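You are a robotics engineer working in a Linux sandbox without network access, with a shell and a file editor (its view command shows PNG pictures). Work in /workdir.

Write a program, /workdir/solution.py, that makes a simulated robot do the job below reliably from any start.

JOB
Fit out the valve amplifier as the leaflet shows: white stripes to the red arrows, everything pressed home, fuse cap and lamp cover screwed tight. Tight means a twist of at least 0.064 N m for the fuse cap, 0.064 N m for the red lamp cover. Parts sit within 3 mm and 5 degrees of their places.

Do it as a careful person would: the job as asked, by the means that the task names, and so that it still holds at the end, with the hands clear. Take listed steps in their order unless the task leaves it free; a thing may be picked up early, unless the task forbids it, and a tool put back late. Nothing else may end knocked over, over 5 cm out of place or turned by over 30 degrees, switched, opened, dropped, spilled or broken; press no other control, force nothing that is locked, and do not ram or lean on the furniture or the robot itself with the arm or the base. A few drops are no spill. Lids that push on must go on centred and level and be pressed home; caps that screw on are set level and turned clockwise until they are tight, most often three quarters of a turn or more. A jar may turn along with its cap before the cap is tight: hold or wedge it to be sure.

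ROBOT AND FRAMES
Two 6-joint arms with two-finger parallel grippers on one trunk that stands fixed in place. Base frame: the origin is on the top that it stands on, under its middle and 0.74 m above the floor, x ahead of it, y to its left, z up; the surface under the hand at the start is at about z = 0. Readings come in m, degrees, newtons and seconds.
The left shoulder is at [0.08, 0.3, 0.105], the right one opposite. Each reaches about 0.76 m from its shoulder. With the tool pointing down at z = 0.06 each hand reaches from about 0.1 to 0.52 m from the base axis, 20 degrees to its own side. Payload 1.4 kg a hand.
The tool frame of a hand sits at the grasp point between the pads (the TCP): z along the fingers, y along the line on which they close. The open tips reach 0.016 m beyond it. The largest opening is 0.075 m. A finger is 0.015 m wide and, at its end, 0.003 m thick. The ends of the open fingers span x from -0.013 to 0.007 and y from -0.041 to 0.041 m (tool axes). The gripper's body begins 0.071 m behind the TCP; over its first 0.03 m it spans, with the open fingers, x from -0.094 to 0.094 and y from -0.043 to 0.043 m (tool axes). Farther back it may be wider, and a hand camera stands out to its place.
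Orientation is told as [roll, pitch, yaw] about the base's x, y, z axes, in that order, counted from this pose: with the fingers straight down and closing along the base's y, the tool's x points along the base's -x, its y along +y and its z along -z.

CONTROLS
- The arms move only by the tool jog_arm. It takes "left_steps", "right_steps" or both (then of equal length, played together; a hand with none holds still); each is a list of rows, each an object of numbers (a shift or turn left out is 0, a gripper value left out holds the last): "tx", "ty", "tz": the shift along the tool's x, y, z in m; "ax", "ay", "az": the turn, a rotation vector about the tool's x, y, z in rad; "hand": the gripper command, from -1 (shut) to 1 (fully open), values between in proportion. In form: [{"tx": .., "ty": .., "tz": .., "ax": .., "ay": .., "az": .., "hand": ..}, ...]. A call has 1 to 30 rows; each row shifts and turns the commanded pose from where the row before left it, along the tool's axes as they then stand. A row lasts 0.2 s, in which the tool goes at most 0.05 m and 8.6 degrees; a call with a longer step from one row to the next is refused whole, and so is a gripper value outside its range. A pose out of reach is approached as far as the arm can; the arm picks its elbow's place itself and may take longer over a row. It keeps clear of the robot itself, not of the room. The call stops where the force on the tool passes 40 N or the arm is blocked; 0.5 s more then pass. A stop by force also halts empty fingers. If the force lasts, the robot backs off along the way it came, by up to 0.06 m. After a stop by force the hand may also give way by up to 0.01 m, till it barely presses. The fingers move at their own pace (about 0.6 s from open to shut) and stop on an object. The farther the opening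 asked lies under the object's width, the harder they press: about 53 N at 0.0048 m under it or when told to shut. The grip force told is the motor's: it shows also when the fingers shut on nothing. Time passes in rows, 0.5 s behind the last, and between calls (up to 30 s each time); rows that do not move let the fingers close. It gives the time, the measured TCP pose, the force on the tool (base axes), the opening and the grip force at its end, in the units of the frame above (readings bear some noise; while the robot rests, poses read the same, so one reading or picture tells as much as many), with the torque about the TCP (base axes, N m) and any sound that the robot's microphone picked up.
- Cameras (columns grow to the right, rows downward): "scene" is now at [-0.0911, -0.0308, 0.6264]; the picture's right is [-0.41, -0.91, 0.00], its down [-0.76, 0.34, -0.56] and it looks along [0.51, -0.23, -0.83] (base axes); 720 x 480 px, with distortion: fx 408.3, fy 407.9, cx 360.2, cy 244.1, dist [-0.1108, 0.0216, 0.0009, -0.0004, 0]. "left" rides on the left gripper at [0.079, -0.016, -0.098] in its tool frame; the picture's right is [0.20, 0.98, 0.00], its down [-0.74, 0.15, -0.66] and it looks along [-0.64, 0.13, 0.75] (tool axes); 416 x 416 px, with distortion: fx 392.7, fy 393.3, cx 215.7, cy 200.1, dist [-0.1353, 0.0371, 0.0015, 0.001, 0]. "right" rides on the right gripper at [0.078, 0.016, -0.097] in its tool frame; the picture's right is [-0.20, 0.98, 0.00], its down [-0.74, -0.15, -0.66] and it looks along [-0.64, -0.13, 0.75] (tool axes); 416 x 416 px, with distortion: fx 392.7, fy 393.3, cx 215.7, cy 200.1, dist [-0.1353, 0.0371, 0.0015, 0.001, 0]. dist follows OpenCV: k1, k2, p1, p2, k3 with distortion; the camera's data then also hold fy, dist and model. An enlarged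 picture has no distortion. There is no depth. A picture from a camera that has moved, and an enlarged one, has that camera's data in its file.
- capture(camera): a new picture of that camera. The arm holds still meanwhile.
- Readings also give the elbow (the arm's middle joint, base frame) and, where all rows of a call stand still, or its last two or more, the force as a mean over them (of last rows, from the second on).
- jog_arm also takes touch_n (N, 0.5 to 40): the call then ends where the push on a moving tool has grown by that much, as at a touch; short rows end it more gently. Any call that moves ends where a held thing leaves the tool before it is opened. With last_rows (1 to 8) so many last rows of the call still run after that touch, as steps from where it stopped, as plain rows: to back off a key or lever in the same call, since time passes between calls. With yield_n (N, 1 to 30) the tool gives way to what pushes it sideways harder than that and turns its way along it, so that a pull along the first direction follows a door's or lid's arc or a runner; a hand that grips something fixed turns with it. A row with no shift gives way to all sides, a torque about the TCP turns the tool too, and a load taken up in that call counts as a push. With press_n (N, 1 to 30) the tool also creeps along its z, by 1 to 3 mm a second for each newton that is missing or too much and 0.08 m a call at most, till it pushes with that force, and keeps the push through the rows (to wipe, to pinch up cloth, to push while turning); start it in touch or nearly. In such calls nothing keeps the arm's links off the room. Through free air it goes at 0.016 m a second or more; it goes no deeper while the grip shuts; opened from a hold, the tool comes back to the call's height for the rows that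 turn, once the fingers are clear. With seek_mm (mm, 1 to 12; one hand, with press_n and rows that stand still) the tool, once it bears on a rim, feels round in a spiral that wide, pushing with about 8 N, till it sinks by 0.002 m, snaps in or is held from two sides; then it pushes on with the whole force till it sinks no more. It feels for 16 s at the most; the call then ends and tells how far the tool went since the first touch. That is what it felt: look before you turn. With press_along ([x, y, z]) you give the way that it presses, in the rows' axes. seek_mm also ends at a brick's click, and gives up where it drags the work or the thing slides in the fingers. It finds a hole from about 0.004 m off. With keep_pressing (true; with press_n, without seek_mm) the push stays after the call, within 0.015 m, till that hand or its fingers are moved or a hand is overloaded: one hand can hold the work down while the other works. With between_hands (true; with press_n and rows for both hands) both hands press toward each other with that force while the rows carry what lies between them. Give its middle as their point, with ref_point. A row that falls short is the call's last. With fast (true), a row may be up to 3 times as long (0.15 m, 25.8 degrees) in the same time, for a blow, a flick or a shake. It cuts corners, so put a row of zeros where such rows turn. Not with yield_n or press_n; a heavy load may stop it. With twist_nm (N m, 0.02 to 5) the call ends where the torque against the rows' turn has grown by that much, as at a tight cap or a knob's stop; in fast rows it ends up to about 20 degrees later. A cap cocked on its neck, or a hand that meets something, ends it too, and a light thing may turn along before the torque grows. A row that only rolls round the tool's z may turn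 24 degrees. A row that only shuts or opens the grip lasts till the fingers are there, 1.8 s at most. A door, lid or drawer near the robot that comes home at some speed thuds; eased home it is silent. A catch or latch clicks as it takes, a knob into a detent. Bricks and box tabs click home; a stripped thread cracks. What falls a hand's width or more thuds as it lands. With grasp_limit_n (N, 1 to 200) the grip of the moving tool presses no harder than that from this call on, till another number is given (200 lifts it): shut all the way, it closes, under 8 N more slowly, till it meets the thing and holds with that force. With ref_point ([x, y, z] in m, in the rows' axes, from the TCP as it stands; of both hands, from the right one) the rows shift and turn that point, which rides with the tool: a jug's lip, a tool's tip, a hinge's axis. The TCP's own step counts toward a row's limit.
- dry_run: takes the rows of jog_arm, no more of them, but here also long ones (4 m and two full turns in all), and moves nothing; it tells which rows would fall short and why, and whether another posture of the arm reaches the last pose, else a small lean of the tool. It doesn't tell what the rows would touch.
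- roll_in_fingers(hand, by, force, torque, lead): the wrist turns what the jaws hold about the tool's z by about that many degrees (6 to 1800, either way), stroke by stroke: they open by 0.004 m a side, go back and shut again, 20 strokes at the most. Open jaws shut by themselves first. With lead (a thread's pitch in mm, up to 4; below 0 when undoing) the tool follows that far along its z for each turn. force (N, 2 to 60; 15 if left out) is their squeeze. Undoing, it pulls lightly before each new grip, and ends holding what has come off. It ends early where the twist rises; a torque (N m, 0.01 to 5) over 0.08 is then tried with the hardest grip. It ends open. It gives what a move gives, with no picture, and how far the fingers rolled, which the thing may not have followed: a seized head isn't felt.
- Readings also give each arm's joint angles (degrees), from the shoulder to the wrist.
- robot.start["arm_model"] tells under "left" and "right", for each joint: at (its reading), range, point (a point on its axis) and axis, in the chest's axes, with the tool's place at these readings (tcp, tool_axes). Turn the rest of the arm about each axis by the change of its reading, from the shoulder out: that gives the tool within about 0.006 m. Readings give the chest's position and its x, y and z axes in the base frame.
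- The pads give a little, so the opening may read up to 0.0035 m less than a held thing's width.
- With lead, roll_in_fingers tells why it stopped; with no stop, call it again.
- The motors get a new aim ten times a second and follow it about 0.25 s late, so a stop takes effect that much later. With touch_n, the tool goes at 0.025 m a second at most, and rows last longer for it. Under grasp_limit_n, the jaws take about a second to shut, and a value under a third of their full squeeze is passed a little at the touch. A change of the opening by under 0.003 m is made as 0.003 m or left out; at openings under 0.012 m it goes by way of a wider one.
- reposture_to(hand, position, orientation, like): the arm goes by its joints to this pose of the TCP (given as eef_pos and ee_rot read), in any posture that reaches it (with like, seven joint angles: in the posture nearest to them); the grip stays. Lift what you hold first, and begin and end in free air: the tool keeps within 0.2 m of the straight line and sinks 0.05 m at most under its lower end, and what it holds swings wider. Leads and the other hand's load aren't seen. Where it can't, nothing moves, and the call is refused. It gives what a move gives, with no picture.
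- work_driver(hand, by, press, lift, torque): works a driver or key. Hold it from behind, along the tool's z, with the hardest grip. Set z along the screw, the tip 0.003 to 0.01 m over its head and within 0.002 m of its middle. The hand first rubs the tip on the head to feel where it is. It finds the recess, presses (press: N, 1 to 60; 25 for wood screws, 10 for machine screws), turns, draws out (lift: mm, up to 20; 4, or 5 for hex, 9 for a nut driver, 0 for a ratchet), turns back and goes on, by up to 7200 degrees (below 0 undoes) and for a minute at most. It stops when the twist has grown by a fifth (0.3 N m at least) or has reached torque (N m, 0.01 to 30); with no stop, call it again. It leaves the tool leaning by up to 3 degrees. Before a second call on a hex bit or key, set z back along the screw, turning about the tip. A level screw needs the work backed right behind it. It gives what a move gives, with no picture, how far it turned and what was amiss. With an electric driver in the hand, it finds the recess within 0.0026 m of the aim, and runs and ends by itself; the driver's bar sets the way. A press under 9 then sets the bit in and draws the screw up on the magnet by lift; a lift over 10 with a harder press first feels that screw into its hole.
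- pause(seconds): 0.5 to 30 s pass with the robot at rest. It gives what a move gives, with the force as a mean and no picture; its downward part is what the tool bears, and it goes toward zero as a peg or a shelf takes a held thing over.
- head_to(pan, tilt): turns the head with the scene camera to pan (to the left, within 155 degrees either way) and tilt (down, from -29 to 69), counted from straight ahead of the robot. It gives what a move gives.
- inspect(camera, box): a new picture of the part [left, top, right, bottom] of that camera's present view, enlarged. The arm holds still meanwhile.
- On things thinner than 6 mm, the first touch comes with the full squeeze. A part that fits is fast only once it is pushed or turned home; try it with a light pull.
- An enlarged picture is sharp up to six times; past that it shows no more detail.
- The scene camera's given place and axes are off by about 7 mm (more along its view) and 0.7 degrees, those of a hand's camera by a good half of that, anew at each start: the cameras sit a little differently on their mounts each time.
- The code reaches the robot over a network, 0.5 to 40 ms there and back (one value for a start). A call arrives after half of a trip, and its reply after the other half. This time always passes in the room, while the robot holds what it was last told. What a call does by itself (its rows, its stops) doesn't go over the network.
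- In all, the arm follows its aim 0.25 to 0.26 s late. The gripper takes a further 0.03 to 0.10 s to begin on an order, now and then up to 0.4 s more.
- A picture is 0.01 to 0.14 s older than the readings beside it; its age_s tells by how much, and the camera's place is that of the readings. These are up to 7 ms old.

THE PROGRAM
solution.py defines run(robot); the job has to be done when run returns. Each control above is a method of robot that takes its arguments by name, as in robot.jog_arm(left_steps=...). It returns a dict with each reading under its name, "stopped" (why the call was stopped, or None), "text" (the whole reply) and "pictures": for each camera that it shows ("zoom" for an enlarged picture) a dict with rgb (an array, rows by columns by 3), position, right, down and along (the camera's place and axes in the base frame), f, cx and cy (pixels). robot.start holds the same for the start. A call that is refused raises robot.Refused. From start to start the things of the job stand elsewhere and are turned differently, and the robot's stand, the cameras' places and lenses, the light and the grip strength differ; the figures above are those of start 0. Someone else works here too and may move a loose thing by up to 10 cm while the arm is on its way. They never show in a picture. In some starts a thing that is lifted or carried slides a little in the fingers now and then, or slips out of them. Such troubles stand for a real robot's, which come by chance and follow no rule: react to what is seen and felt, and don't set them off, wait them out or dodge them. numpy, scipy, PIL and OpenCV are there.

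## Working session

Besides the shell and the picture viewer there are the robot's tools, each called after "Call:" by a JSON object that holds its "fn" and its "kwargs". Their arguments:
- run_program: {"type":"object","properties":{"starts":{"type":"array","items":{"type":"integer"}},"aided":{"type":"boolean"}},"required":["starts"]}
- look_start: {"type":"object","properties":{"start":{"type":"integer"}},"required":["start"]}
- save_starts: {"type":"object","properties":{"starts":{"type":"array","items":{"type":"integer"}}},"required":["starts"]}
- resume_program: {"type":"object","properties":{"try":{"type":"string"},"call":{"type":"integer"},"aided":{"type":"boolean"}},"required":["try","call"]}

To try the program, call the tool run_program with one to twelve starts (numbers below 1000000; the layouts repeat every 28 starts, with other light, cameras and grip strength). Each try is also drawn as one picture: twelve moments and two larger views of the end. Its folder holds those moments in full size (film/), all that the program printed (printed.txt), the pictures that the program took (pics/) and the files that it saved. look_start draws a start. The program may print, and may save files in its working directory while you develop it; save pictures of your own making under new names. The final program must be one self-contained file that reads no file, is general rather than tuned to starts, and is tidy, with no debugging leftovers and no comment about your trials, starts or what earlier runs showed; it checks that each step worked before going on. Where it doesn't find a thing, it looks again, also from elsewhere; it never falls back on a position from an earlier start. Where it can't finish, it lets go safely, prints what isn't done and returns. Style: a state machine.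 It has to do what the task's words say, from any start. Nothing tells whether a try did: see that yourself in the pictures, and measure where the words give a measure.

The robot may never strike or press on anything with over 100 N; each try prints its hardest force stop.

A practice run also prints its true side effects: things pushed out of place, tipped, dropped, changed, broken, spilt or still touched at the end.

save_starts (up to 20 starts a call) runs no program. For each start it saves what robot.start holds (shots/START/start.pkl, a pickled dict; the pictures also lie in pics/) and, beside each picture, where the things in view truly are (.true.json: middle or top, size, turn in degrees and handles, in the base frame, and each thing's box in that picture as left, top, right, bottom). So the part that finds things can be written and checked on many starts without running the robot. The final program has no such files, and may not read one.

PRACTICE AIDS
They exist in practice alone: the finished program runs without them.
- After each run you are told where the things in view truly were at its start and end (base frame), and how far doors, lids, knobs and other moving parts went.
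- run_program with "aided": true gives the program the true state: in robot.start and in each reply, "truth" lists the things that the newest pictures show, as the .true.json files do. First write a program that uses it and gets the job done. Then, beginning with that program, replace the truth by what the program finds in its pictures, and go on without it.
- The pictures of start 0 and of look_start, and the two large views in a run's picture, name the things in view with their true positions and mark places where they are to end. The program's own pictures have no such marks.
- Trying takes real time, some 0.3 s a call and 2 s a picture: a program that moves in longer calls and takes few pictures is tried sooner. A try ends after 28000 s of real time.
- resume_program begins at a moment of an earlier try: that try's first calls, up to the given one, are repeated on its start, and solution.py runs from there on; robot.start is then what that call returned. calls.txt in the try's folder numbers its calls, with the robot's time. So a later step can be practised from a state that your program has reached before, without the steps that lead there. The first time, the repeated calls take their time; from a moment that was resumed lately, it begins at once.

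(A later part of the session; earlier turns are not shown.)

Call:
{"fn": "run_program", "kwargs": {"starts": [97,98,100,101,103,104,105,107,108,109,110,111]}}

```text
start 97: the program ran to its end; ended at 1703 s after 1235 calls; force stops 0; side effects: none; picture: runs/044_start97/film.png
truly, at the start (base frame, m): white fuse middle [0.268, -0.438, 0.024], turned -90.0 degrees; pilot bulb middle [0.585, -0.447, 0.013], turned -66.0 degrees; tall valve middle [0.13, -0.076, 0.015], turned -163.0 degrees; tall valve middle [0.488, -0.119, 0.015], turned -44.0 degrees; rectifier valve middle [0.565, 0.141, 0.017], turned -172.0 degrees; blue capacitor middle [0.282, 0.193, 0.017], turned -94.0 degrees; blue capacitor middle [0.366, 0.031, 0.016], turned 89.0 degrees; short valve middle [0.179, 0.184, 0.014], turned 169.0 degrees; short valve middle [0.122, 0.05, 0.014], turned -53.0 degrees; short valve middle [0.329, 0.079, 0.046], turned -90.0 degrees; valve shield middle [0.176, -0.184, 0.018], turned 56.0 degrees; valve shield middle [0.457, -0.475, 0.026], turned -5.0 degrees; valve shield middle [0.482, -0.21, 0.018], turned -171.0 degrees; fuse cap middle [0.177, -0.463, 0.009], turned 45.0 degrees; red lamp cover middle [0.269, -0.587, 0.009], turned 112.0 degrees; cream knob middle [0.391, -0.585, 0.009], turned 173.0 degrees
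truly, at the end (base frame, m): white fuse middle [0.268, -0.438, 0.024], turned -90.0 degrees; pilot bulb middle [0.585, -0.447, 0.013], turned -66.0 degrees; tall valve middle [0.403, -0.144, 0.095], turned -91.0 degrees; tall valve middle [0.403, -0.082, 0.095], turned -91.0 degrees; rectifier valve middle [0.403, -0.21, 0.1], turned -92.0 degrees; blue capacitor middle [0.339, -0.24, 0.086], turned -90.0 degrees; blue capacitor middle [0.366, 0.03, 0.016], turned 90.0 degrees; short valve middle [0.179, 0.184, 0.014], turned 169.0 degrees; short valve middle [0.122, 0.05, 0.014], turned -53.0 degrees; short valve middle [0.258, 0.086, 0.046], turned -75.0 degrees; valve shield middle [0.176, -0.184, 0.018], turned 56.0 degrees; valve shield middle [0.457, -0.475, 0.026], turned -5.0 degrees; valve shield middle [0.482, -0.21, 0.018], turned -171.0 degrees; fuse cap middle [0.177, -0.463, 0.009], turned 45.0 degrees; red lamp cover middle [0.269, -0.587, 0.009], turned 112.0 degrees; cream knob middle [0.391, -0.585, 0.009], turned 173.0 degrees
Not done: step 3, a blue capacitor.
Not done: step 4, a short valve.
Not done: step 4, a short valve.
Not done: step 4, a short valve.
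Not done: step 5, a valve shield.
Not done: step 5, a valve shield.
Not done: step 5, a valve shield.
Not done: step 6, a white fuse.
Not done: step 6, a pilot bulb.
Not done: step 7, a fuse cap.
Not done: step 7, a red lamp cover.
Not done: step 8, a cream knob.
Not done: step 8, a cream knob.
Not done: step 8, a cream knob.
Not done: step 8, a cream knob.

start 98: the program ran to its end; ended at 2141 s after 1577 calls; force stops 0; side effects: none; picture: runs/044_start98/film.png
truly, at the start (base frame, m): white fuse middle [0.248, -0.422, 0.024], turned -89.0 degrees; pilot bulb middle [0.375, -0.592, 0.013], turned 37.0 degrees; tall valve middle [0.18, 0.047, 0.015], turned -145.0 degrees; tall valve middle [0.391, 0.079, 0.058], turned -90.0 degrees; rectifier valve middle [0.552, 0.113, 0.017], turned -33.0 degrees; blue capacitor middle [0.173, -0.063, 0.017], turned -152.0 degrees; blue capacitor middle [0.519, 0.252, 0.017], turned 102.0 degrees; short valve middle [0.169, -0.129, 0.014], turned -163.0 degrees; short valve middle [0.173, 0.18, 0.014], turned 1.0 degrees; short valve middle [0.277, 0.211, 0.014], turned -3.0 degrees; valve shield middle [0.147, -0.481, 0.018], turned -40.0 degrees; valve shield middle [0.125, -0.6, 0.018], turned 144.0 degrees; valve shield middle [0.595, -0.595, 0.018], turned -157.0 degrees; fuse cap middle [0.182, -0.348, 0.009], turned 81.0 degrees; red lamp cover middle [0.457, -0.497, 0.016], turned 91.0 degrees; cream knob middle [0.192, -0.231, 0.009], turned 100.0 degrees
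truly, at the end (base frame, m): tall valve middle [0.403, -0.144, 0.095], turned -91.0 degrees; tall valve middle [0.403, -0.082, 0.095], turned -91.0 degrees; rectifier valve middle [0.403, -0.21, 0.1], turned -90.0 degrees; blue capacitor middle [0.339, -0.24, 0.086], turned -90.0 degrees; blue capacitor middle [0.339, -0.302, 0.086], turned -90.0 degrees; short valve middle [0.339, -0.042, 0.083], turned -91.0 degrees; short valve middle [0.339, -0.104, 0.083], turned -90.0 degrees; short valve middle [0.339, -0.166, 0.083], turned -89.0 degrees; valve shield middle [0.339, -0.042, 0.09], turned -33.0 degrees; valve shield middle [0.339, -0.104, 0.09], turned 166.0 degrees; valve shield middle [0.339, -0.166, 0.09], turned -66.0 degrees; fuse cap middle [0.277, -0.264, 0.084], turned 96.0 degrees; red lamp cover middle [0.277, -0.326, 0.076], turned 11.0 degrees; cream knob middle [0.277, -0.028, 0.068], turned -98.0 degrees; cream knob middle [0.277, -0.184, 0.068], turned -69.0 degrees; cream knob middle [0.277, -0.08, 0.068], turned -32.0 degrees
grasp: the left arm has stopped: stopped in row 3 (left hand): the held thing left the tool; the commanded pose is now the measured one
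insert: the valve shield does not go in
insert: the valve shield does not go in

start 100: the program ran to its end; ended at 2131 s after 1587 calls; force stops 1, the hardest at 47 N; side effects: none; picture: runs/044_start100/film.png
truly, at the start (base frame, m): tall valve middle [0.258, 0.095, 0.015], turned -77.0 degrees; tall valve middle [0.166, 0.029, 0.015], turned 4.0 degrees; rectifier valve middle [0.589, 0.057, 0.017], turned 72.0 degrees; blue capacitor middle [0.21, -0.213, 0.017], turned 8.0 degrees; blue capacitor middle [0.549, -0.038, 0.017], turned -89.0 degrees; short valve middle [0.475, -0.206, 0.014], turned 174.0 degrees; short valve middle [0.138, 0.084, 0.038], turned 103.0 degrees; short valve middle [0.11, -0.158, 0.014], turned 35.0 degrees; valve shield middle [0.415, -0.509, 0.025], turned 157.0 degrees; valve shield middle [0.429, -0.755, 0.018], turned 91.0 degrees; valve shield middle [0.216, -0.708, 0.018], turned 0.0 degrees; fuse cap middle [0.255, -0.574, 0.017], turned 43.0 degrees; cream knob middle [0.218, -0.356, 0.009], turned 65.0 degrees; cream knob middle [0.146, -0.652, 0.009], turned 63.0 degrees; cream knob middle [0.562, -0.555, 0.009], turned -174.0 degrees; cream knob middle [0.16, -0.535, 0.009], turned 123.0 degrees
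truly, at the end (base frame, m): tall valve middle [0.403, -0.244, 0.095], turned -91.0 degrees; tall valve middle [0.403, -0.182, 0.095], turned -90.0 degrees; rectifier valve middle [0.403, -0.31, 0.1], turned -90.0 degrees; blue capacitor middle [0.339, -0.34, 0.086], turned -90.0 degrees; blue capacitor middle [0.339, -0.402, 0.086], turned -90.0 degrees; short valve middle [0.339, -0.142, 0.083], turned -90.0 degrees; short valve middle [0.339, -0.204, 0.083], turned -89.0 degrees; valve shield middle [0.339, -0.204, 0.09], turned -166.0 degrees; valve shield middle [0.339, -0.266, 0.09], turned -33.0 degrees; valve shield middle [0.339, -0.142, 0.09], turned -73.0 degrees; fuse cap middle [0.277, -0.364, 0.084], turned 28.0 degrees; red lamp cover middle [0.277, -0.426, 0.076], turned 38.0 degrees; cream knob middle [0.277, -0.284, 0.068], turned 91.0 degrees; cream knob middle [0.277, -0.18, 0.068], turned -133.0 degrees; cream knob middle [0.277, -0.232, 0.068], turned -174.0 degrees; cream knob middle [0.277, -0.128, 0.068], turned -41.0 degrees
search: no free route
approach: no blue capacitor shows where it was expected
grasp: the fingers did not close on the pilot bulb
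look_again: the pilot bulb does not show in its seat
approach: there is no hold on the pilot bulb
grasp: the right arm has stopped: stopped in row 4 (right hand): the force on the tool passed its limit at 47 N (the readings are from after the stop); the commanded pose is now the measured one

start 101: the program ran to its end; ended at 1841 s after 1359 calls; force stops 0; side effects: none; picture: runs/044_start101/film.png
truly, at the start (base frame, m): white fuse middle [0.268, -0.438, 0.024], turned -90.0 degrees; pilot bulb middle [0.359, -0.638, 0.013], turned -62.0 degrees; tall valve middle [0.132, 0.066, 0.015], turned 175.0 degrees; tall valve middle [0.197, -0.001, 0.015], turned -124.0 degrees; rectifier valve middle [0.582, 0.157, 0.017], turned 37.0 degrees; blue capacitor middle [0.483, -0.026, 0.017], turned 92.0 degrees; blue capacitor middle [0.312, 0.216, 0.017], turned 77.0 degrees; short valve middle [0.077, 0.104, 0.014], turned 9.0 degrees; short valve middle [0.219, -0.096, 0.014], turned -42.0 degrees; short valve middle [0.143, -0.223, 0.014], turned -123.0 degrees; valve shield middle [0.421, -0.631, 0.018], turned 67.0 degrees; valve shield middle [0.5, -0.588, 0.018], turned 92.0 degrees; valve shield middle [0.631, -0.477, 0.018], turned 49.0 degrees; fuse cap middle [0.375, -0.499, 0.017], turned -45.0 degrees; red lamp cover middle [0.484, -0.291, 0.009], turned -54.0 degrees; cream knob middle [0.319, -0.56, 0.009], turned -68.0 degrees
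truly, at the end (base frame, m): tall valve middle [0.403, -0.082, 0.095], turned -91.0 degrees; tall valve middle [0.403, -0.144, 0.095], turned -92.0 degrees; rectifier valve middle [0.403, -0.21, 0.1], turned -91.0 degrees; blue capacitor middle [0.339, -0.24, 0.086], turned -89.0 degrees; blue capacitor middle [0.339, -0.302, 0.086], turned -91.0 degrees; short valve middle [0.339, -0.042, 0.083], turned -93.0 degrees; short valve middle [0.339, -0.166, 0.083], turned -91.0 degrees; short valve middle [0.339, -0.104, 0.083], turned -90.0 degrees; valve shield middle [0.339, -0.166, 0.09], turned -73.0 degrees; valve shield middle [0.339, -0.042, 0.09], turned -62.0 degrees; valve shield middle [0.339, -0.104, 0.09], turned -91.0 degrees; fuse cap middle [0.277, -0.264, 0.084], turned 44.0 degrees; red lamp cover middle [0.277, -0.326, 0.076], turned 55.0 degrees; cream knob middle [0.277, -0.132, 0.068], turned 127.0 degrees; cream knob middle [0.277, -0.028, 0.068], turned 104.0 degrees; cream knob middle [0.277, -0.184, 0.068], turned 166.0 degrees
grasp: a pose is out of the right arm's reach

start 103: the program ran to its end; ended at 1620 s after 1228 calls; force stops 0; side effects: none; picture: runs/044_start103/film.png
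truly, at the start (base frame, m): pilot bulb middle [0.41, -0.279, 0.021], turned 46.0 degrees; tall valve middle [0.163, 0.158, 0.015], turned -85.0 degrees; tall valve middle [0.484, 0.154, 0.015], turned 10.0 degrees; rectifier valve middle [0.302, 0.394, 0.017], turned -64.0 degrees; blue capacitor middle [0.548, 0.381, 0.017], turned -166.0 degrees; blue capacitor middle [0.158, 0.411, 0.017], turned -159.0 degrees; short valve middle [0.203, 0.038, 0.014], turned -177.0 degrees; short valve middle [0.267, 0.341, 0.046], turned -90.0 degrees; short valve middle [0.151, 0.28, 0.014], turned -164.0 degrees; valve shield middle [0.255, -0.399, 0.018], turned -149.0 degrees; valve shield middle [0.605, -0.275, 0.018], turned 105.0 degrees; valve shield middle [0.164, -0.192, 0.018], turned 58.0 degrees; fuse cap middle [0.528, -0.371, 0.009], turned 9.0 degrees; red lamp cover middle [0.196, -0.068, 0.009], turned -134.0 degrees; cream knob middle [0.164, -0.123, 0.009], turned -147.0 degrees; cream knob middle [0.372, -0.227, 0.017], turned 37.0 degrees
truly, at the end (base frame, m): tall valve middle [0.403, 0.118, 0.095], turned -89.0 degrees; tall valve middle [0.403, 0.056, 0.095], turned -90.0 degrees; rectifier valve middle [0.403, -0.01, 0.1], turned -89.0 degrees; blue capacitor middle [0.339, -0.102, 0.086], turned -92.0 degrees; blue capacitor middle [0.339, -0.04, 0.086], turned -89.0 degrees; short valve middle [0.339, 0.096, 0.083], turned -90.0 degrees; short valve middle [0.339, 0.158, 0.083], turned -88.0 degrees; short valve middle [0.339, 0.034, 0.083], turned -91.0 degrees; valve shield middle [0.339, 0.096, 0.09], turned -18.0 degrees; valve shield middle [0.339, 0.158, 0.09], turned 136.0 degrees; valve shield middle [0.339, 0.034, 0.09], turned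 113.0 degrees; fuse cap middle [0.277, -0.064, 0.084], turned 53.0 degrees; red lamp cover middle [0.277, -0.126, 0.076], turned 151.0 degrees; cream knob middle [0.277, 0.12, 0.068], turned -132.0 degrees; cream knob middle [0.277, 0.016, 0.068], turned 157.0 degrees; cream knob middle [0.277, 0.068, 0.068], turned -154.0 degrees
press: the short valve does not snap home

start 104: the program ran to its end; ended at 1595 s after 1170 calls; force stops 0; side effects: none; picture: runs/044_start104/film.png
truly, at the start (base frame, m): white fuse middle [0.268, -0.438, 0.024], turned -90.0 degrees; pilot bulb middle [0.251, -0.591, 0.013], turned -40.0 degrees; tall valve middle [0.524, 0.081, 0.015], turned -2.0 degrees; tall valve middle [0.391, 0.079, 0.058], turned -90.0 degrees; rectifier valve middle [0.548, 0.194, 0.017], turned -107.0 degrees; blue capacitor middle [0.149, 0.046, 0.017], turned -3.0 degrees; blue capacitor middle [0.486, -0.106, 0.017], turned -29.0 degrees; short valve middle [0.193, 0.105, 0.014], turned -166.0 degrees; short valve middle [0.134, -0.136, 0.014], turned -53.0 degrees; short valve middle [0.083, 0.129, 0.014], turned -104.0 degrees; valve shield middle [0.343, -0.626, 0.018], turned -163.0 degrees; valve shield middle [0.631, -0.477, 0.018], turned -59.0 degrees; valve shield middle [0.354, -0.444, 0.026], turned 154.0 degrees; red lamp cover middle [0.183, -0.293, 0.009], turned -78.0 degrees; cream knob middle [0.472, -0.522, 0.017], turned 76.0 degrees; cream knob middle [0.096, -0.464, 0.009], turned -46.0 degrees
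truly, at the end (base frame, m): tall valve middle [0.403, -0.144, 0.095], turned -91.0 degrees; tall valve middle [0.403, -0.082, 0.095], turned -90.0 degrees; rectifier valve middle [0.403, -0.21, 0.1], turned -90.0 degrees; blue capacitor middle [0.339, -0.302, 0.086], turned -89.0 degrees; blue capacitor middle [0.339, -0.24, 0.086], turned -89.0 degrees; short valve middle [0.339, -0.042, 0.083], turned -89.0 degrees; short valve middle [0.339, -0.104, 0.083], turned -90.0 degrees; short valve middle [0.339, -0.166, 0.083], turned -92.0 degrees; valve shield middle [0.339, -0.104, 0.09], turned 159.0 degrees; valve shield middle [0.339, -0.166, 0.09], turned -135.0 degrees; valve shield middle [0.339, -0.042, 0.09], turned -123.0 degrees; fuse cap middle [0.277, -0.264, 0.084], turned 12.0 degrees; red lamp cover middle [0.277, -0.326, 0.076], turned -21.0 degrees; cream knob middle [0.277, -0.184, 0.068], turned 21.0 degrees; cream knob middle [0.277, -0.028, 0.068], turned -44.0 degrees; cream knob middle [0.277, -0.132, 0.068], turned 104.0 degrees

start 105: the program ran to its end; ended at 2810 s after 2100 calls; force stops 0; side effects: none; picture: runs/044_start105/film.png
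truly, at the start (base frame, m): pilot bulb middle [0.15, -0.422, 0.013], turned -31.0 degrees; tall valve middle [0.61, 0.127, 0.015], turned -128.0 degrees; tall valve middle [0.161, 0.035, 0.015], turned -110.0 degrees; rectifier valve middle [0.391, 0.141, 0.063], turned -90.0 degrees; blue capacitor middle [0.52, 0.073, 0.017], turned 46.0 degrees; blue capacitor middle [0.321, 0.224, 0.017], turned 57.0 degrees; short valve middle [0.123, 0.136, 0.014], turned -162.0 degrees; short valve middle [0.215, -0.051, 0.014], turned -10.0 degrees; short valve middle [0.141, -0.127, 0.014], turned -12.0 degrees; valve shield middle [0.511, -0.458, 0.018], turned -5.0 degrees; valve shield middle [0.155, -0.595, 0.018], turned -126.0 degrees; valve shield middle [0.478, -0.322, 0.018], turned -86.0 degrees; fuse cap middle [0.406, -0.476, 0.017], turned 62.0 degrees; red lamp cover middle [0.355, -0.532, 0.017], turned 27.0 degrees; cream knob middle [0.147, -0.47, 0.009], turned 122.0 degrees; cream knob middle [0.223, -0.59, 0.009], turned -154.0 degrees
truly, at the end (base frame, m): pilot bulb middle [0.15, -0.422, 0.013], turned -31.0 degrees; tall valve middle [0.403, -0.082, 0.095], turned -91.0 degrees; tall valve middle [0.403, -0.144, 0.095], turned -92.0 degrees; rectifier valve middle [0.403, -0.21, 0.1], turned -91.0 degrees; blue capacitor middle [0.339, -0.302, 0.086], turned -90.0 degrees; blue capacitor middle [0.339, -0.24, 0.086], turned -89.0 degrees; short valve middle [0.339, -0.042, 0.083], turned -91.0 degrees; short valve middle [0.339, -0.166, 0.083], turned -90.0 degrees; short valve middle [0.339, -0.104, 0.083], turned -89.0 degrees; valve shield middle [0.339, -0.104, 0.09], turned 58.0 degrees; valve shield middle [0.216, -0.045, 0.035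], turned 105.0 degrees; valve shield middle [0.339, -0.042, 0.09], turned -124.0 degrees; fuse cap middle [0.406, -0.476, 0.017], turned 62.0 degrees; red lamp cover middle [0.353, -0.529, 0.016], turned 107.0 degrees; cream knob middle [0.147, -0.47, 0.009], turned 122.0 degrees; cream knob middle [0.224, -0.592, 0.009], turned -158.0 degrees
approach: no valve shield shows where it was expected
carry: the left arm has stopped: stopped in row 1 (left hand): the held thing left the tool; the commanded pose is now the measured one
approach: no valve shield shows where it was expected
insert: the valve shield has loosened what is under it
insert: the valve shield has loosened what is under it
insert: the valve shield has loosened what is under it
confirm: the stripe of the short valve is off the arrow
insert: the valve shield has loosened what is under it
press: the short valve does not snap home
insert: the valve shield has loosened what is under it
press: the short valve does not snap home
approach: the valve shield does not show from above the hold
approach: no valve shield shows where it was expected
insert: the valve shield sits too differently in the fingers
insert: the valve shield has loosened what is under it
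insert: the valve shield has loosened what is under it
insert: the valve shield has loosened what is under it
press: the short valve does not snap home
insert: the valve shield has loosened what is under it
insert: the valve shield has loosened what is under it
insert: the valve shield has loosened what is under it
approach: the valve shield does not show from above the hold
approach: no valve shield shows where it was expected
insert: the valve shield has loosened what is under it
approach: the valve shield does not show from above the hold
Not done: step 5, a valve shield.
Not done: step 6, a white fuse.
Not done: step 6, a pilot bulb.
Not done: step 7, a fuse cap.
Not done: step 7, a red lamp cover.
Not done: step 8, a cream knob.
Not done: step 8, a cream knob.
Not done: step 8, a cream knob.
Not done: step 8, a cream knob.

start 107: the program ran to its end; ended at 3063 s after 2431 calls; force stops 0; side effects: none; picture: runs/044_start107/film.png
truly, at the start (base frame, m): white fuse middle [0.279, -0.325, 0.024], turned -92.0 degrees; pilot bulb middle [0.207, -0.29, 0.013], turned 97.0 degrees; tall valve middle [0.05, 0.156, 0.016], turned -56.0 degrees; tall valve middle [0.094, -0.058, 0.015], turned 151.0 degrees; rectifier valve middle [0.212, 0.171, 0.018], turned 48.0 degrees; blue capacitor middle [0.476, 0.074, 0.017], turned -18.0 degrees; blue capacitor middle [0.237, 0.308, 0.017], turned -91.0 degrees; short valve middle [0.579, 0.236, 0.014], turned 72.0 degrees; short valve middle [0.267, 0.241, 0.046], turned -90.0 degrees; short valve middle [0.187, -0.006, 0.014], turned 142.0 degrees; valve shield middle [0.433, -0.324, 0.025], turned -3.0 degrees; valve shield middle [0.322, -0.332, 0.026], turned -179.0 degrees; valve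 shield middle [0.584, -0.49, 0.018], turned 118.0 degrees; fuse cap middle [0.381, -0.391, 0.017], turned 53.0 degrees; red lamp cover middle [0.648, -0.342, 0.009], turned -153.0 degrees; cream knob middle [0.17, -0.156, 0.009], turned -131.0 degrees
truly, at the end (base frame, m): tall valve middle [0.403, -0.044, 0.095], turned -91.0 degrees; tall valve middle [0.403, 0.018, 0.095], turned -89.0 degrees; rectifier valve middle [0.403, -0.11, 0.1], turned -90.0 degrees; blue capacitor middle [0.339, -0.14, 0.086], turned -90.0 degrees; blue capacitor middle [0.339, -0.202, 0.086], turned -90.0 degrees; short valve middle [0.339, -0.066, 0.083], turned -90.0 degrees; short valve middle [0.339, 0.058, 0.083], turned -90.0 degrees; short valve middle [0.339, -0.004, 0.083], turned -90.0 degrees; valve shield middle [0.339, 0.058, 0.09], turned -15.0 degrees; valve shield middle [0.339, -0.004, 0.09], turned -46.0 degrees; valve shield middle [0.339, -0.066, 0.09], turned 135.0 degrees; fuse cap middle [0.277, -0.164, 0.084], turned 171.0 degrees; red lamp cover middle [0.277, -0.226, 0.076], turned 37.0 degrees; cream knob middle [0.277, 0.072, 0.068], turned -11.0 degrees; cream knob middle [0.277, 0.02, 0.068], turned 104.0 degrees; cream knob middle [0.277, -0.032, 0.068], turned -116.0 degrees
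insert: the tall valve sits too differently in the fingers
approach: no free route
grasp: the left arm has stopped: stopped in row 3 (left hand): the held thing left the tool; the commanded pose is now the measured one
set_down: the short valve does not go in
approach: the fuse cap does not show from above the hold
approach: no fuse cap shows where it was expected

start 108: the program ran to its end; ended at 1992 s after 1560 calls; force stops 0; side effects: none; picture: runs/044_start108/film.png
truly, at the start (base frame, m): white fuse middle [0.249, -0.321, 0.024], turned -92.0 degrees; pilot bulb middle [0.346, -0.48, 0.013], turned -33.0 degrees; tall valve middle [0.126, 0.186, 0.015], turned 1.0 degrees; tall valve middle [0.14, -0.002, 0.015], turned -122.0 degrees; rectifier valve middle [0.394, 0.227, 0.063], turned -88.0 degrees; blue capacitor middle [0.561, 0.179, 0.017], turned -154.0 degrees; blue capacitor middle [0.332, 0.308, 0.017], turned 108.0 degrees; short valve middle [0.183, 0.262, 0.014], turned 158.0 degrees; short valve middle [0.27, 0.223, 0.046], turned -88.0 degrees; short valve middle [0.191, -0.132, 0.014], turned 125.0 degrees; valve shield middle [0.103, -0.156, 0.018], turned 6.0 degrees; valve shield middle [0.451, -0.38, 0.026], turned -140.0 degrees; valve shield middle [0.454, -0.512, 0.018], turned -14.0 degrees; red lamp cover middle [0.393, -0.531, 0.009], turned 129.0 degrees; cream knob middle [0.284, -0.362, 0.017], turned 168.0 degrees; cream knob middle [0.392, -0.331, 0.017], turned -7.0 degrees
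truly, at the end (base frame, m): white fuse middle [0.277, -0.164, 0.073], turned -54.0 degrees; tall valve middle [0.403, 0.018, 0.095], turned -89.0 degrees; tall valve middle [0.403, -0.044, 0.095], turned -90.0 degrees; rectifier valve middle [0.403, -0.11, 0.1], turned -91.0 degrees; blue capacitor middle [0.339, -0.14, 0.086], turned -90.0 degrees; blue capacitor middle [0.339, -0.202, 0.086], turned -89.0 degrees; short valve middle [0.339, -0.004, 0.083], turned -89.0 degrees; short valve middle [0.339, 0.058, 0.083], turned -90.0 degrees; short valve middle [0.339, -0.066, 0.083], turned -90.0 degrees; valve shield middle [0.339, 0.058, 0.09], turned 76.0 degrees; valve shield middle [0.339, -0.066, 0.09], turned -175.0 degrees; valve shield middle [0.339, -0.004, 0.09], turned -62.0 degrees; fuse cap middle [0.277, -0.164, 0.084], turned 48.0 degrees; red lamp cover middle [0.277, -0.226, 0.076], turned -5.0 degrees; cream knob middle [0.277, -0.084, 0.068], turned -101.0 degrees; cream knob middle [0.277, -0.032, 0.068], turned 85.0 degrees
carry: the left arm has stopped: stopped in row 22 (left hand): the held thing left the tool; the commanded pose is now the measured one
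insert: the valve shield has loosened what is under it
press: the short valve does not snap home
insert: the valve shield has loosened what is under it
press: the short valve does not snap home
insert: the white fuse does not go home
screw: no fuse cap is between the fingers
screw: no fuse cap is between the fingers

start 109: the program ran to its end; ended at 1801 s after 1366 calls; force stops 1, the hardest at 40 N; side effects: none; picture: runs/044_start109/film.png
truly, at the start (base frame, m): white fuse middle [0.268, -0.438, 0.024], turned -90.0 degrees; pilot bulb middle [0.203, -0.465, 0.013], turned 127.0 degrees; tall valve middle [0.61, 0.153, 0.015], turned 27.0 degrees; tall valve middle [0.391, 0.079, 0.058], turned -90.0 degrees; rectifier valve middle [0.171, -0.059, 0.017], turned -135.0 degrees; blue capacitor middle [0.475, -0.005, 0.017], turned 127.0 degrees; blue capacitor middle [0.248, 0.196, 0.016], turned -113.0 degrees; short valve middle [0.171, -0.233, 0.014], turned 177.0 degrees; short valve middle [0.079, 0.095, 0.014], turned -158.0 degrees; short valve middle [0.168, 0.101, 0.014], turned -106.0 degrees; valve shield middle [0.408, -0.539, 0.025], turned 53.0 degrees; valve shield middle [0.531, -0.619, 0.018], turned -99.0 degrees; valve shield middle [0.179, -0.599, 0.018], turned -178.0 degrees; fuse cap middle [0.478, -0.512, 0.017], turned -156.0 degrees; cream knob middle [0.388, -0.619, 0.009], turned -80.0 degrees; cream knob middle [0.576, -0.474, 0.009], turned 33.0 degrees
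truly, at the end (base frame, m): tall valve middle [0.403, -0.144, 0.095], turned -91.0 degrees; tall valve middle [0.403, -0.082, 0.095], turned -90.0 degrees; rectifier valve middle [0.403, -0.21, 0.1], turned -89.0 degrees; blue capacitor middle [0.339, -0.302, 0.086], turned -90.0 degrees; blue capacitor middle [0.339, -0.24, 0.086], turned -90.0 degrees; short valve middle [0.339, -0.042, 0.083], turned -89.0 degrees; short valve middle [0.339, -0.166, 0.083], turned -91.0 degrees; short valve middle [0.339, -0.104, 0.083], turned -90.0 degrees; valve shield middle [0.339, -0.042, 0.09], turned -61.0 degrees; valve shield middle [0.339, -0.166, 0.09], turned -179.0 degrees; valve shield middle [0.339, -0.104, 0.09], turned 161.0 degrees; fuse cap middle [0.277, -0.264, 0.084], turned -66.0 degrees; red lamp cover middle [0.277, -0.326, 0.076], turned 53.0 degrees; cream knob middle [0.277, -0.08, 0.068], turned -4.0 degrees; cream knob middle [0.277, -0.132, 0.068], turned 47.0 degrees; cream knob middle [0.277, -0.028, 0.068], turned 39.0 degrees
grasp: the right arm has stopped: stopped in row 2 (right hand): the force on the tool passed its limit at 40 N (the readings are from after the stop); the commanded pose is now the measured one

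start 110: the program ran to its end; ended at 1642 s after 1228 calls; force stops 0; side effects: none; picture: runs/044_start110/film.png
truly, at the start (base frame, m): pilot bulb middle [0.206, -0.336, 0.013], turned 180.0 degrees; tall valve middle [0.127, 0.073, 0.015], turned -50.0 degrees; tall valve middle [0.568, 0.116, 0.015], turned 132.0 degrees; rectifier valve middle [0.391, 0.141, 0.063], turned -90.0 degrees; blue capacitor middle [0.57, 0.203, 0.017], turned 81.0 degrees; blue capacitor middle [0.453, 0.141, 0.049], turned -90.0 degrees; short valve middle [0.129, -0.149, 0.014], turned 157.0 degrees; short valve middle [0.202, 0.156, 0.014], turned 173.0 degrees; short valve middle [0.17, -0.039, 0.014], turned 68.0 degrees; valve shield middle [0.339, -0.569, 0.022], turned -96.0 degrees; valve shield middle [0.279, -0.562, 0.022], turned -90.0 degrees; valve shield middle [0.435, -0.414, 0.026], turned 77.0 degrees; fuse cap middle [0.161, -0.287, 0.009], turned -1.0 degrees; red lamp cover middle [0.478, -0.233, 0.009], turned 24.0 degrees; cream knob middle [0.195, -0.592, 0.009], turned 125.0 degrees; cream knob middle [0.398, -0.6, 0.009], turned 171.0 degrees
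truly, at the end (base frame, m): tall valve middle [0.403, -0.082, 0.095], turned -90.0 degrees; tall valve middle [0.403, -0.144, 0.095], turned -89.0 degrees; rectifier valve middle [0.403, -0.21, 0.1], turned -90.0 degrees; blue capacitor middle [0.339, -0.302, 0.086], turned -90.0 degrees; blue capacitor middle [0.339, -0.24, 0.086], turned -89.0 degrees; short valve middle [0.339, -0.104, 0.083], turned -90.0 degrees; short valve middle [0.339, -0.042, 0.083], turned -91.0 degrees; short valve middle [0.339, -0.166, 0.083], turned -89.0 degrees; valve shield middle [0.339, -0.042, 0.09], turned -118.0 degrees; valve shield middle [0.339, -0.104, 0.09], turned -73.0 degrees; valve shield middle [0.339, -0.166, 0.09], turned 156.0 degrees; fuse cap middle [0.277, -0.264, 0.084], turned -34.0 degrees; red lamp cover middle [0.277, -0.326, 0.076], turned 32.0 degrees; cream knob middle [0.277, -0.08, 0.068], turned -130.0 degrees; cream knob middle [0.277, -0.132, 0.068], turned -161.0 degrees; cream knob middle [0.277, -0.028, 0.068], turned -98.0 degrees

start 111: the program ran to its end; ended at 1952 s after 1496 calls; force stops 0; side effects: none; picture: runs/044_start111/film.png
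truly, at the start (base frame, m): white fuse middle [0.268, -0.538, 0.024], turned -90.0 degrees; pilot bulb middle [0.245, -0.555, 0.021], turned -54.0 degrees; tall valve middle [0.163, -0.217, 0.015], turned 115.0 degrees; tall valve middle [0.391, -0.021, 0.058], turned -90.0 degrees; rectifier valve middle [0.169, -0.028, 0.017], turned -37.0 degrees; blue capacitor middle [0.541, 0.039, 0.017], turned -89.0 degrees; blue capacitor middle [0.479, 0.091, 0.017], turned -96.0 degrees; short valve middle [0.663, 0.012, 0.014], turned 65.0 degrees; short valve middle [0.204, 0.142, 0.014], turned 170.0 degrees; short valve middle [0.475, -0.089, 0.014], turned 135.0 degrees; valve shield middle [0.335, -0.509, 0.026], turned 43.0 degrees; valve shield middle [0.325, -0.717, 0.018], turned -32.0 degrees; valve shield middle [0.555, -0.607, 0.018], turned -101.0 degrees; fuse cap middle [0.059, -0.462, 0.009], turned 142.0 degrees; red lamp cover middle [0.394, -0.586, 0.017], turned -109.0 degrees; cream knob middle [0.194, -0.628, 0.009], turned -123.0 degrees
truly, at the end (base frame, m): tall valve middle [0.403, -0.244, 0.095], turned -90.0 degrees; tall valve middle [0.403, -0.182, 0.095], turned -91.0 degrees; rectifier valve middle [0.403, -0.31, 0.1], turned -90.0 degrees; blue capacitor middle [0.339, -0.34, 0.086], turned -90.0 degrees; blue capacitor middle [0.339, -0.402, 0.086], turned -90.0 degrees; short valve middle [0.339, -0.266, 0.083], turned -91.0 degrees; short valve middle [0.339, -0.204, 0.083], turned -93.0 degrees; short valve middle [0.339, -0.142, 0.083], turned -91.0 degrees; valve shield middle [0.339, -0.204, 0.09], turned 10.0 degrees; valve shield middle [0.339, -0.142, 0.09], turned -159.0 degrees; valve shield middle [0.339, -0.266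, 0.09], turned -61.0 degrees; fuse cap middle [0.277, -0.364, 0.084], turned -145.0 degrees; red lamp cover middle [0.277, -0.426, 0.076], turned -37.0 degrees; cream knob middle [0.277, -0.128, 0.068], turned 57.0 degrees; cream knob middle [0.277, -0.284, 0.068], turned 24.0 degrees; cream knob middle [0.277, -0.18, 0.068], turned -144.0 degrees
confirm: the stripe of the short valve is off the arrow
insert: the valve shield has loosened what is under it
press: the short valve does not snap home
screw: no fuse cap is between the fingers
```

```bash
cd /workdir; grep -v 'hover miss\|twist\|search cpu\|push \|inhand\|rack \|level\|check #\|holder\|cpu [0-9.]* $' runs/044_start97/log.txt | cut -c1-170 | awk '$1>300' | head -120
```

```text
 306 carry cpu 0.2 -> hole [-74.7 316.7   8. ] toolz [ -3.4 -16.2 -98.6]
 316    slide [-0.7  0.7  0. ] -> True foot [-77.8 319.2   8.7] aim [-75.7 316.8   8. ]
 319 choose cpu 1.1 === tall valve at [-75.7 316.8  58. ] stands 1 may_seat 1 cost 0.7 right
 334    settled in 5.4 s [-0.7  0.2  1.3]
 335    take w 30.5 miss [-0.2  0.7  1.7] F [-0.8 -3.2  0.1] toolz [ -0.6  28.4 -95.9] lean 16
 343 carry cpu 0.3 -> hole [-13.3 255.2   8. ] toolz [ 27.1   0.3 -96.2]
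 354    slide [-0.6 -0.8  0. ] -> True foot [-15.6 256.    8.2] aim [-13.3 256.8   8. ]
 357 choose cpu 1.1 === tall valve at [-13.3 256.8  58. ] stands 1 may_seat 1 cost 2.0 left
 367    take w 29.2 miss [ 0.3  0.8 -0.3] F [-1.4  1.1  1. ] toolz [ 12.7   5.7 -99. ] lean 8
 375 carry cpu 0.3 -> hole [-75.5 318.5   8. ] toolz [  4.8 -12.1 -99.1]
 385    slide [-0.7  0.7  0. ] -> True foot [-76.7 318.9   8.4] aim [-76.  317.5   8. ]
 388 choose cpu 1.0 === tall valve at [-76.  317.5  58. ] stands 1 may_seat 1 cost 0.7 right
 402    settled in 5.3 s [-0.2 -0.2  2.6]
 403    take w 30.2 miss [-0.5 -0.3  1.9] F [-2.  -4.8 -0.5] toolz [  2.   28.5 -95.8] lean 16
 412 carry cpu 0.3 -> hole [-13.7 255.9   8. ] toolz [ 26.8   7.  -96.1]
 423    slide [-0.6 -0.8  0. ] -> True foot [-15.1 255.6   8.1] aim [-14.1 256.9   8. ]
 426 choose cpu 1.0 === tall valve at [-14.1 256.9  58. ] stands 1 may_seat 1 cost 0.7 right
 436    settled in 3.6 s [-0.3 -0.1 -1. ]
 437    take w 30.8 miss [-0.3  0.2 -0.8] F [0.6 1.3 0.3] toolz [ -0.1  28.4 -95.9] lean 16
 442 carry cpu 0.2 -> SEAT [62. 96. 45.] toolz [ 27.5   1.2 -96.1]
 450    lower -> True foot [62.5 96.  45.7] aim [61.7 95.6 45. ]
 454    ! jog_arm heard: snap
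 457    CONFIRM #44 tall valve q 0.48 d [0.4 0.2 0.4] tilt 0.4  stripe 0 0.0
 457 choose cpu 0.6 === tall valve at [-210.2  102.2   15.5] stands 0 may_seat 1 cost 3.3 left
 471    settled in 2.5 s [-1.7  0.5 -0.6]
 472    take w 30.0 miss [-1.3  0.6 -0.8] F [-0.8  1.8  0.4] toolz [ 18.9 -61.2 -76.8] lean 50
 479 carry cpu 1.0 -> hole [-14.1 256.5   8. ] toolz [-36.7 -66.2 -65.3]
 490    slide [-1.   0.2  0. ] -> True foot [-16.9 256.5   8. ] aim [-14.6 255.7   8. ]
 493 choose cpu 0.5 === tall valve at [-14.6 255.7  58. ] stands 1 may_seat 1 cost 2.0 left
 503    take w 30.5 miss [-1.5  0.1 -0.5] F [ 1.2 -0.6 -0.3] toolz [ 11.3  -2.9 -99.3] lean 8
 508 carry cpu 0.3 -> hole [-77.  317.4   8. ] toolz [  0.7 -10.8 -99.4]
 518    slide [-0.7  0.7  0. ] -> True foot [-77.7 317.7   7.4] aim [-77.  317.6   8. ]
 522 choose cpu 0.7 === tall valve at [-77.  317.6  58. ] stands 1 may_seat 1 cost 0.7 right
 536    settled in 5.3 s [-1.4 -2.6  0.4]
 537    take w 30.8 miss [-1.3 -2.6  0.5] F [-0.7 -0.2  1.7] toolz [ 14.   24.7 -95.9] lean 16
 542 carry cpu 0.3 -> SEAT [62. 34. 45.] toolz [ 26.3   0.3 -96.5]
 550    lower -> True foot [62.2 33.8 45.9] aim [61.6 33.7 45. ]
 557    CONFIRM #58 tall valve q 0.54 d [0.3 0.1 0.9] tilt 0.3  stripe 1 -1.1
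 559    CONFIRM #59 tall valve q 0.51 d [ 0.8 -0.1  0.5] tilt 0.2  stripe 1 -0.9
 568    ! jog_arm heard: snap
 571    CONFIRM #60 tall valve q 0.50 d [0.3 0.2 0. ] tilt 0.4  stripe 1 -0.8
 571 choose cpu 0.6 === rectifier valve at [225.  318.   16.1] stands 0 may_seat 1 cost 3.1 left
 584    settled in 2.5 s [-1.4 -0.5 -0.1]
 585    take w 28.1 miss [-1.7 -0.6 -0.7] F [-3.2  0.1  0.1] toolz [ 15.9 -47.3 -86.7] lean 60
 593 carry cpu 0.4 -> hole [-14.9 256.8   8. ] toolz [-20.4 -82.8 -52.2]
 606    slide [-0.9  0.3  0. ] -> True foot [-21.1 255.    9.3] aim [-14.5 256.    8. ]
 609 choose cpu 0.6 === rectifier valve at [-14.5 256.   64. ] stands 1 may_seat 1 cost 0.9 right
 620    settled in 3.6 s [-1.1 -0.  -1.4]
 621    take w 37.0 miss [-1.4 -0.6 -0.3] F [-2.2 -4.4  0.1] toolz [ 19.8  20.7 -95.8] lean 16
 628 carry cpu 0.3 -> hole [-14.5 256.    8. ] toolz [ 23.8   9.2 -96.7]
 638    slide [-0.6 -0.8  0. ] -> True foot [-16.6 255.6   7.7] aim [-14.5 256.6   8. ]
 642 choose cpu 0.5 === rectifier valve at [-14.5 256.6  64. ] stands 1 may_seat 1 cost 0.9 right
 651    settled in 4.9 s [-0.1  0.  -1.8]
 653    take w 37.0 miss [-0.5 -0.2 -1.5] F [-0.8  0.1 -0.4] toolz [ -0.7  29.  -95.7] lean 16
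 659 carry cpu 0.5 -> SEAT [ 62. -32.  45.] toolz [ 22.2 -14.6 -96.4]
 666    lower -> True foot [ 62.4 -31.7  46.2] aim [ 61.8 -31.7  45. ]
 670    ! jog_arm heard: snap
 673    CONFIRM #73 rectifier valve q 0.61 d [-0.1 -0.3  1.3] tilt 0.9  stripe 0 0.0
 673 choose cpu 5.3 === blue capacitor at [-57.4 369.5  17.8] stands 0 may_seat 1 cost 9.6 left
 694    take w 31.9 miss [-2.3  0.  -0.5] F [-1.1  0.7  1.7] toolz [-12.9 -49.5 -85.9] lean 95
 699 carry cpu 0.1 -> lay [-59.3 385.9  17. ] toolz [ -0.7   7.6 -99.7]
 703 choose cpu 4.0 === blue capacitor at [-59.2 426.9  17. ] stands 0 may_seat 1 cost 2.5 left
 718    settled in 2.5 s [-0.4 -1.5  0.6]
 719    take w 32.1 miss [-0.8 -1.7  0.5] F [0.9 0.  1.6] toolz [ -0.1 -63.4 -77.3] lean 50
 728 carry cpu 0.4 -> hole [-14.6 256.    8. ] toolz [-37.6 -65.5 -65.6]
 738    slide [-0.9  0.4  0. ] -> True foot [-15.4 255.3   8. ] aim [-14.9 255.2   8. ]
 741 choose cpu 4.1 === blue capacitor at [-14.9 255.2  49. ] stands 1 may_seat 1 cost 0.9 right
 758    settled in 3.6 s [-0.7 -0.8 -0.3]
 760    take w 32.1 miss [-0.6 -0.7  0.8] F [ 1.9  1.9 -0.3] toolz [ 24.2  11.1 -96.4] lean 16
 769 carry cpu 0.3 -> hole [-14.9 255.2   8. ] toolz [ 13.3  21.  -96.9]
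 780    slide [-0.6 -0.8  0. ] -> True foot [-15.9 254.7   8.1] aim [-14.  255.7   8. ]
 783 choose cpu 3.6 === blue capacitor at [-14.  255.7  49. ] stands 1 may_seat 1 cost 0.5 right
 794    settled in 3.9 s [-0.  -0.2 -0.8]
 795    take w 32.1 miss [ 1.1  0.9 -0. ] F [-0.6 -0.4  0.9] toolz [ 28.1   3.8 -95.9] lean 16
 802 carry cpu 0.3 -> hole [-14.  255.7   8. ] toolz [ 27.4   6.3 -96. ]
 812    slide [-0.6 -0.8  0. ] -> True foot [-16.4 255.7   8.8] aim [-14.6 256.2   8. ]
 816 choose cpu 4.0 === blue capacitor at [-14.6 256.2  49. ] stands 1 may_seat 1 cost 0.8 right
 832    take w 32.7 miss [-1.  -0.6  0.4] F [-1.2  0.7  1.9] toolz [ 10.7  -7.  -99.2] lean 8
 840 carry cpu 0.2 -> hole [-14.6 256.2   8. ] toolz [ 12.8   5.8 -99. ]
 850    slide [-0.8  0.6  0. ] -> True foot [-18.2 255.7   8.6] aim [-15.8 255.9   8. ]
 853 choose cpu 3.8 === blue capacitor at [-15.8 255.9  49. ] stands 1 may_seat 1 cost 0.5 right
 866    take w 32.1 miss [-1.4 -0.4 -2.3] F [-1.2 -3.7  0. ] toolz [ 25.6   7.5 -96.4] lean 16
 874 carry cpu 0.3 -> hole [-15.8 255.9   8. ] toolz [  6.1  24.8 -96.7]
 885    slide [-0.6 -0.8  0. ] -> True foot [-16.3 254.    8.7] aim [-14.8 255.8   8. ]
 888 choose cpu 4.0 === blue capacitor at [-14.8 255.8  49. ] stands 1 may_seat 1 cost 0.6 right
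 904    settled in 2.5 s [0.2 0.2 0.6]
 905    take w 32.1 miss [0.5 0.6 0.5] F [ 4.  -4.1  3.5] toolz [ 12.2   2.9 -99.2] lean 8
 913 carry cpu 0.4 -> hole [-77.  317.7   8. ] toolz [  0.2 -13.3 -99.1]
 923    slide [-0.7  0.7  0. ] -> True foot [-78.8 318.5   8.5] aim [-77.3 317.1   8. ]
 926 choose cpu 4.1 === blue capacitor at [-77.3 317.1  49. ] stands 1 may_seat 1 cost 0.5 right
 944    settled in 2.4 s [-1.  -0.8 -0.6]
 946    take w 32.7 miss [-1.3 -1.3 -1. ] F [-1.1  0.7  1.2] toolz [  -0.9   -1.1 -100. ] lean nan
 953 carry cpu 0.3 -> hole [-77.3 317.1   8. ] toolz [   1.2    0.6 -100. ]
 963    slide [-0.7  0.7  0. ] -> True foot [-80.  318.7   8.7] aim [-77.6 317.5   8. ]
 966 choose cpu 3.5 === blue capacitor at [-77.6 317.5  49. ] stands 1 may_seat 1 cost 0.5 right
 981    settled in 5.2 s [-1.4 -1.9  0.9]
 982    take w 32.7 miss [-1.5 -1.   1.6] F [4.6 9.2 4.5] toolz [ 12.2  24.3 -96.2] lean 16
 987 carry cpu 0.2 -> SEAT [ -2. -62.  45.] toolz [ 24.3  13.3 -96.1]
 997    lower -> True foot [ -1.8 -62.8  46.3] aim [ -2.2 -62.2  45. ]
1000    ! jog_arm heard: snap
1002    CONFIRM #109 blue capacitor q 0.55 d [-0.2  0.  -0. ] tilt 0.5  stripe 1 -0.5
1002 choose cpu 3.7 === short valve at [-76.6 256.1  46. ] stands 1 may_seat 0 cost 1.8 left
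1015    take w 26.5 miss [-1.8 -0.1 -0.5] F [0.1 0.2 1.2] toolz [   0.3   -0.1 -100. ] lean nan
1021 carry cpu 0.2 -> hole [-76.6 256.1   8. ] toolz [  -0.6   -0.2 -100. ]
1031    slide [-0.8  0.6  0. ] -> True foot [-80.2 256.7   8.4] aim [-78.5 256.8   8. ]
1034 choose cpu 4.2 === short valve at [-78.5 256.8  46. ] stands 1 may_seat 0 cost 1.5 left
1044    settled in 3.8 s [-0.9 -0.3 -0.8]
1044    take w 26.7 miss [-0.5 -0.1 -1.7] F [-0.2 -0.2  1.2] toolz [   0.5    0.2 -100. ] lean nan
1050 carry cpu 0.2 -> hole [-78.5 256.8   8. ] toolz [  -0.6   -0.9 -100. ]
1060    slide [-0.8  0.6  0. ] -> True foot [-80.9 257.6   8.6] aim [-78.4 257.8   8. ]
1078 survey cpu 3.2 ['blue capacitor'] unseen 888
1154 choose cpu 3.6 === short valve at [-74.5 257.2  46. ] stands 1 may_seat 0 cost 1.8 left
1170    settled in 3.8 s [-0.3  0.1  0.1]
1171    take w 25.9 miss [-0.2 -0.  -1. ] F [-0.1 -0.8  0.7] toolz [   0.6   -0.1 -100. ] lean nan
1177 carry cpu 0.2 -> hole [-76.8 255.9   8. ] toolz [  -0.6   -0.9 -100. ]
1187    slide [-0.8  0.7  0. ] -> True foot [-80.7 258.    8.2] aim [-78.6 258.    8. ]
1190 choose cpu 4.1 === short valve at [-78.6 258.   46. ] stands 1 may_seat 0 cost 1.5 left
1201    settled in 5.1 s [-0.   1.7 -2.1]
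1202    take w 26.2 miss [ 0.5  1.7 -1.9] F [-0.5 -1.2  1.6] toolz [   0.3    0.5 -100. ] lean nan
1208 carry cpu 0.2 -> hole [-78.6 258.    8. ] toolz [  -1.2    1.2 -100. ]
```

```bash
cd /workdir; grep -v 'hover miss\|twist\|search cpu\|push \|inhand\|rack \|level\|check #\|holder\|cpu [0-9.]* $\|take\|slide\|settled\|carry' runs/044_start97/log.txt | cut -c1-170 | awk '$1>1200' | head -40; ls runs/044_start97/film; ls runs/044_start97/pics | wc -l; ls runs/044_start97/pics | grep png | tail -12
```

```text
1221 choose cpu 3.9 === short valve at [-79.2 257.7  46. ] stands 1 may_seat 0 cost 1.5 left
1265 survey cpu 3.7 ['blue capacitor'] unseen 918
1338 choose cpu 4.1 === short valve at [-74.5 257.5  46. ] stands 1 may_seat 0 cost 1.7 left
1370 choose cpu 3.9 === short valve at [-79.7 258.6  46. ] stands 1 may_seat 0 cost 1.5 left
1396 choose cpu 4.2 === short valve at [-79.7 258.2  46. ] stands 1 may_seat 0 cost 1.5 left
1439 survey cpu 3.9 ['blue capacitor'] unseen 899
1511 choose cpu 4.1 === short valve at [-75.7 258.7  46. ] stands 1 may_seat 0 cost 1.7 left
1542 choose cpu 3.7 === short valve at [-79.8 259.3  46. ] stands 1 may_seat 0 cost 1.6 left
1592 survey cpu 4.0 ['blue capacitor'] unseen 893
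1670 choose cpu 4.0 === short valve at [-75.8 258.8  46. ] stands 1 may_seat 0 cost 1.6 left
1703 END real 2239 cpu 288 rss 324
00_0s.png
01_101s.png
02_225s.png
03_528s.png
04_895s.png
05_1072s.png
06_1259s.png
07_1402s.png
08_1436s.png
09_1583s.png
10_1589s.png
11_1703s.png
744
975_left.png
978_right.png
980_right.png
982_right.png
984_right.png
986_right.png
988_right.png
990_right.png
992_right.png
994_right.png
996_right.png
998_right.png
```

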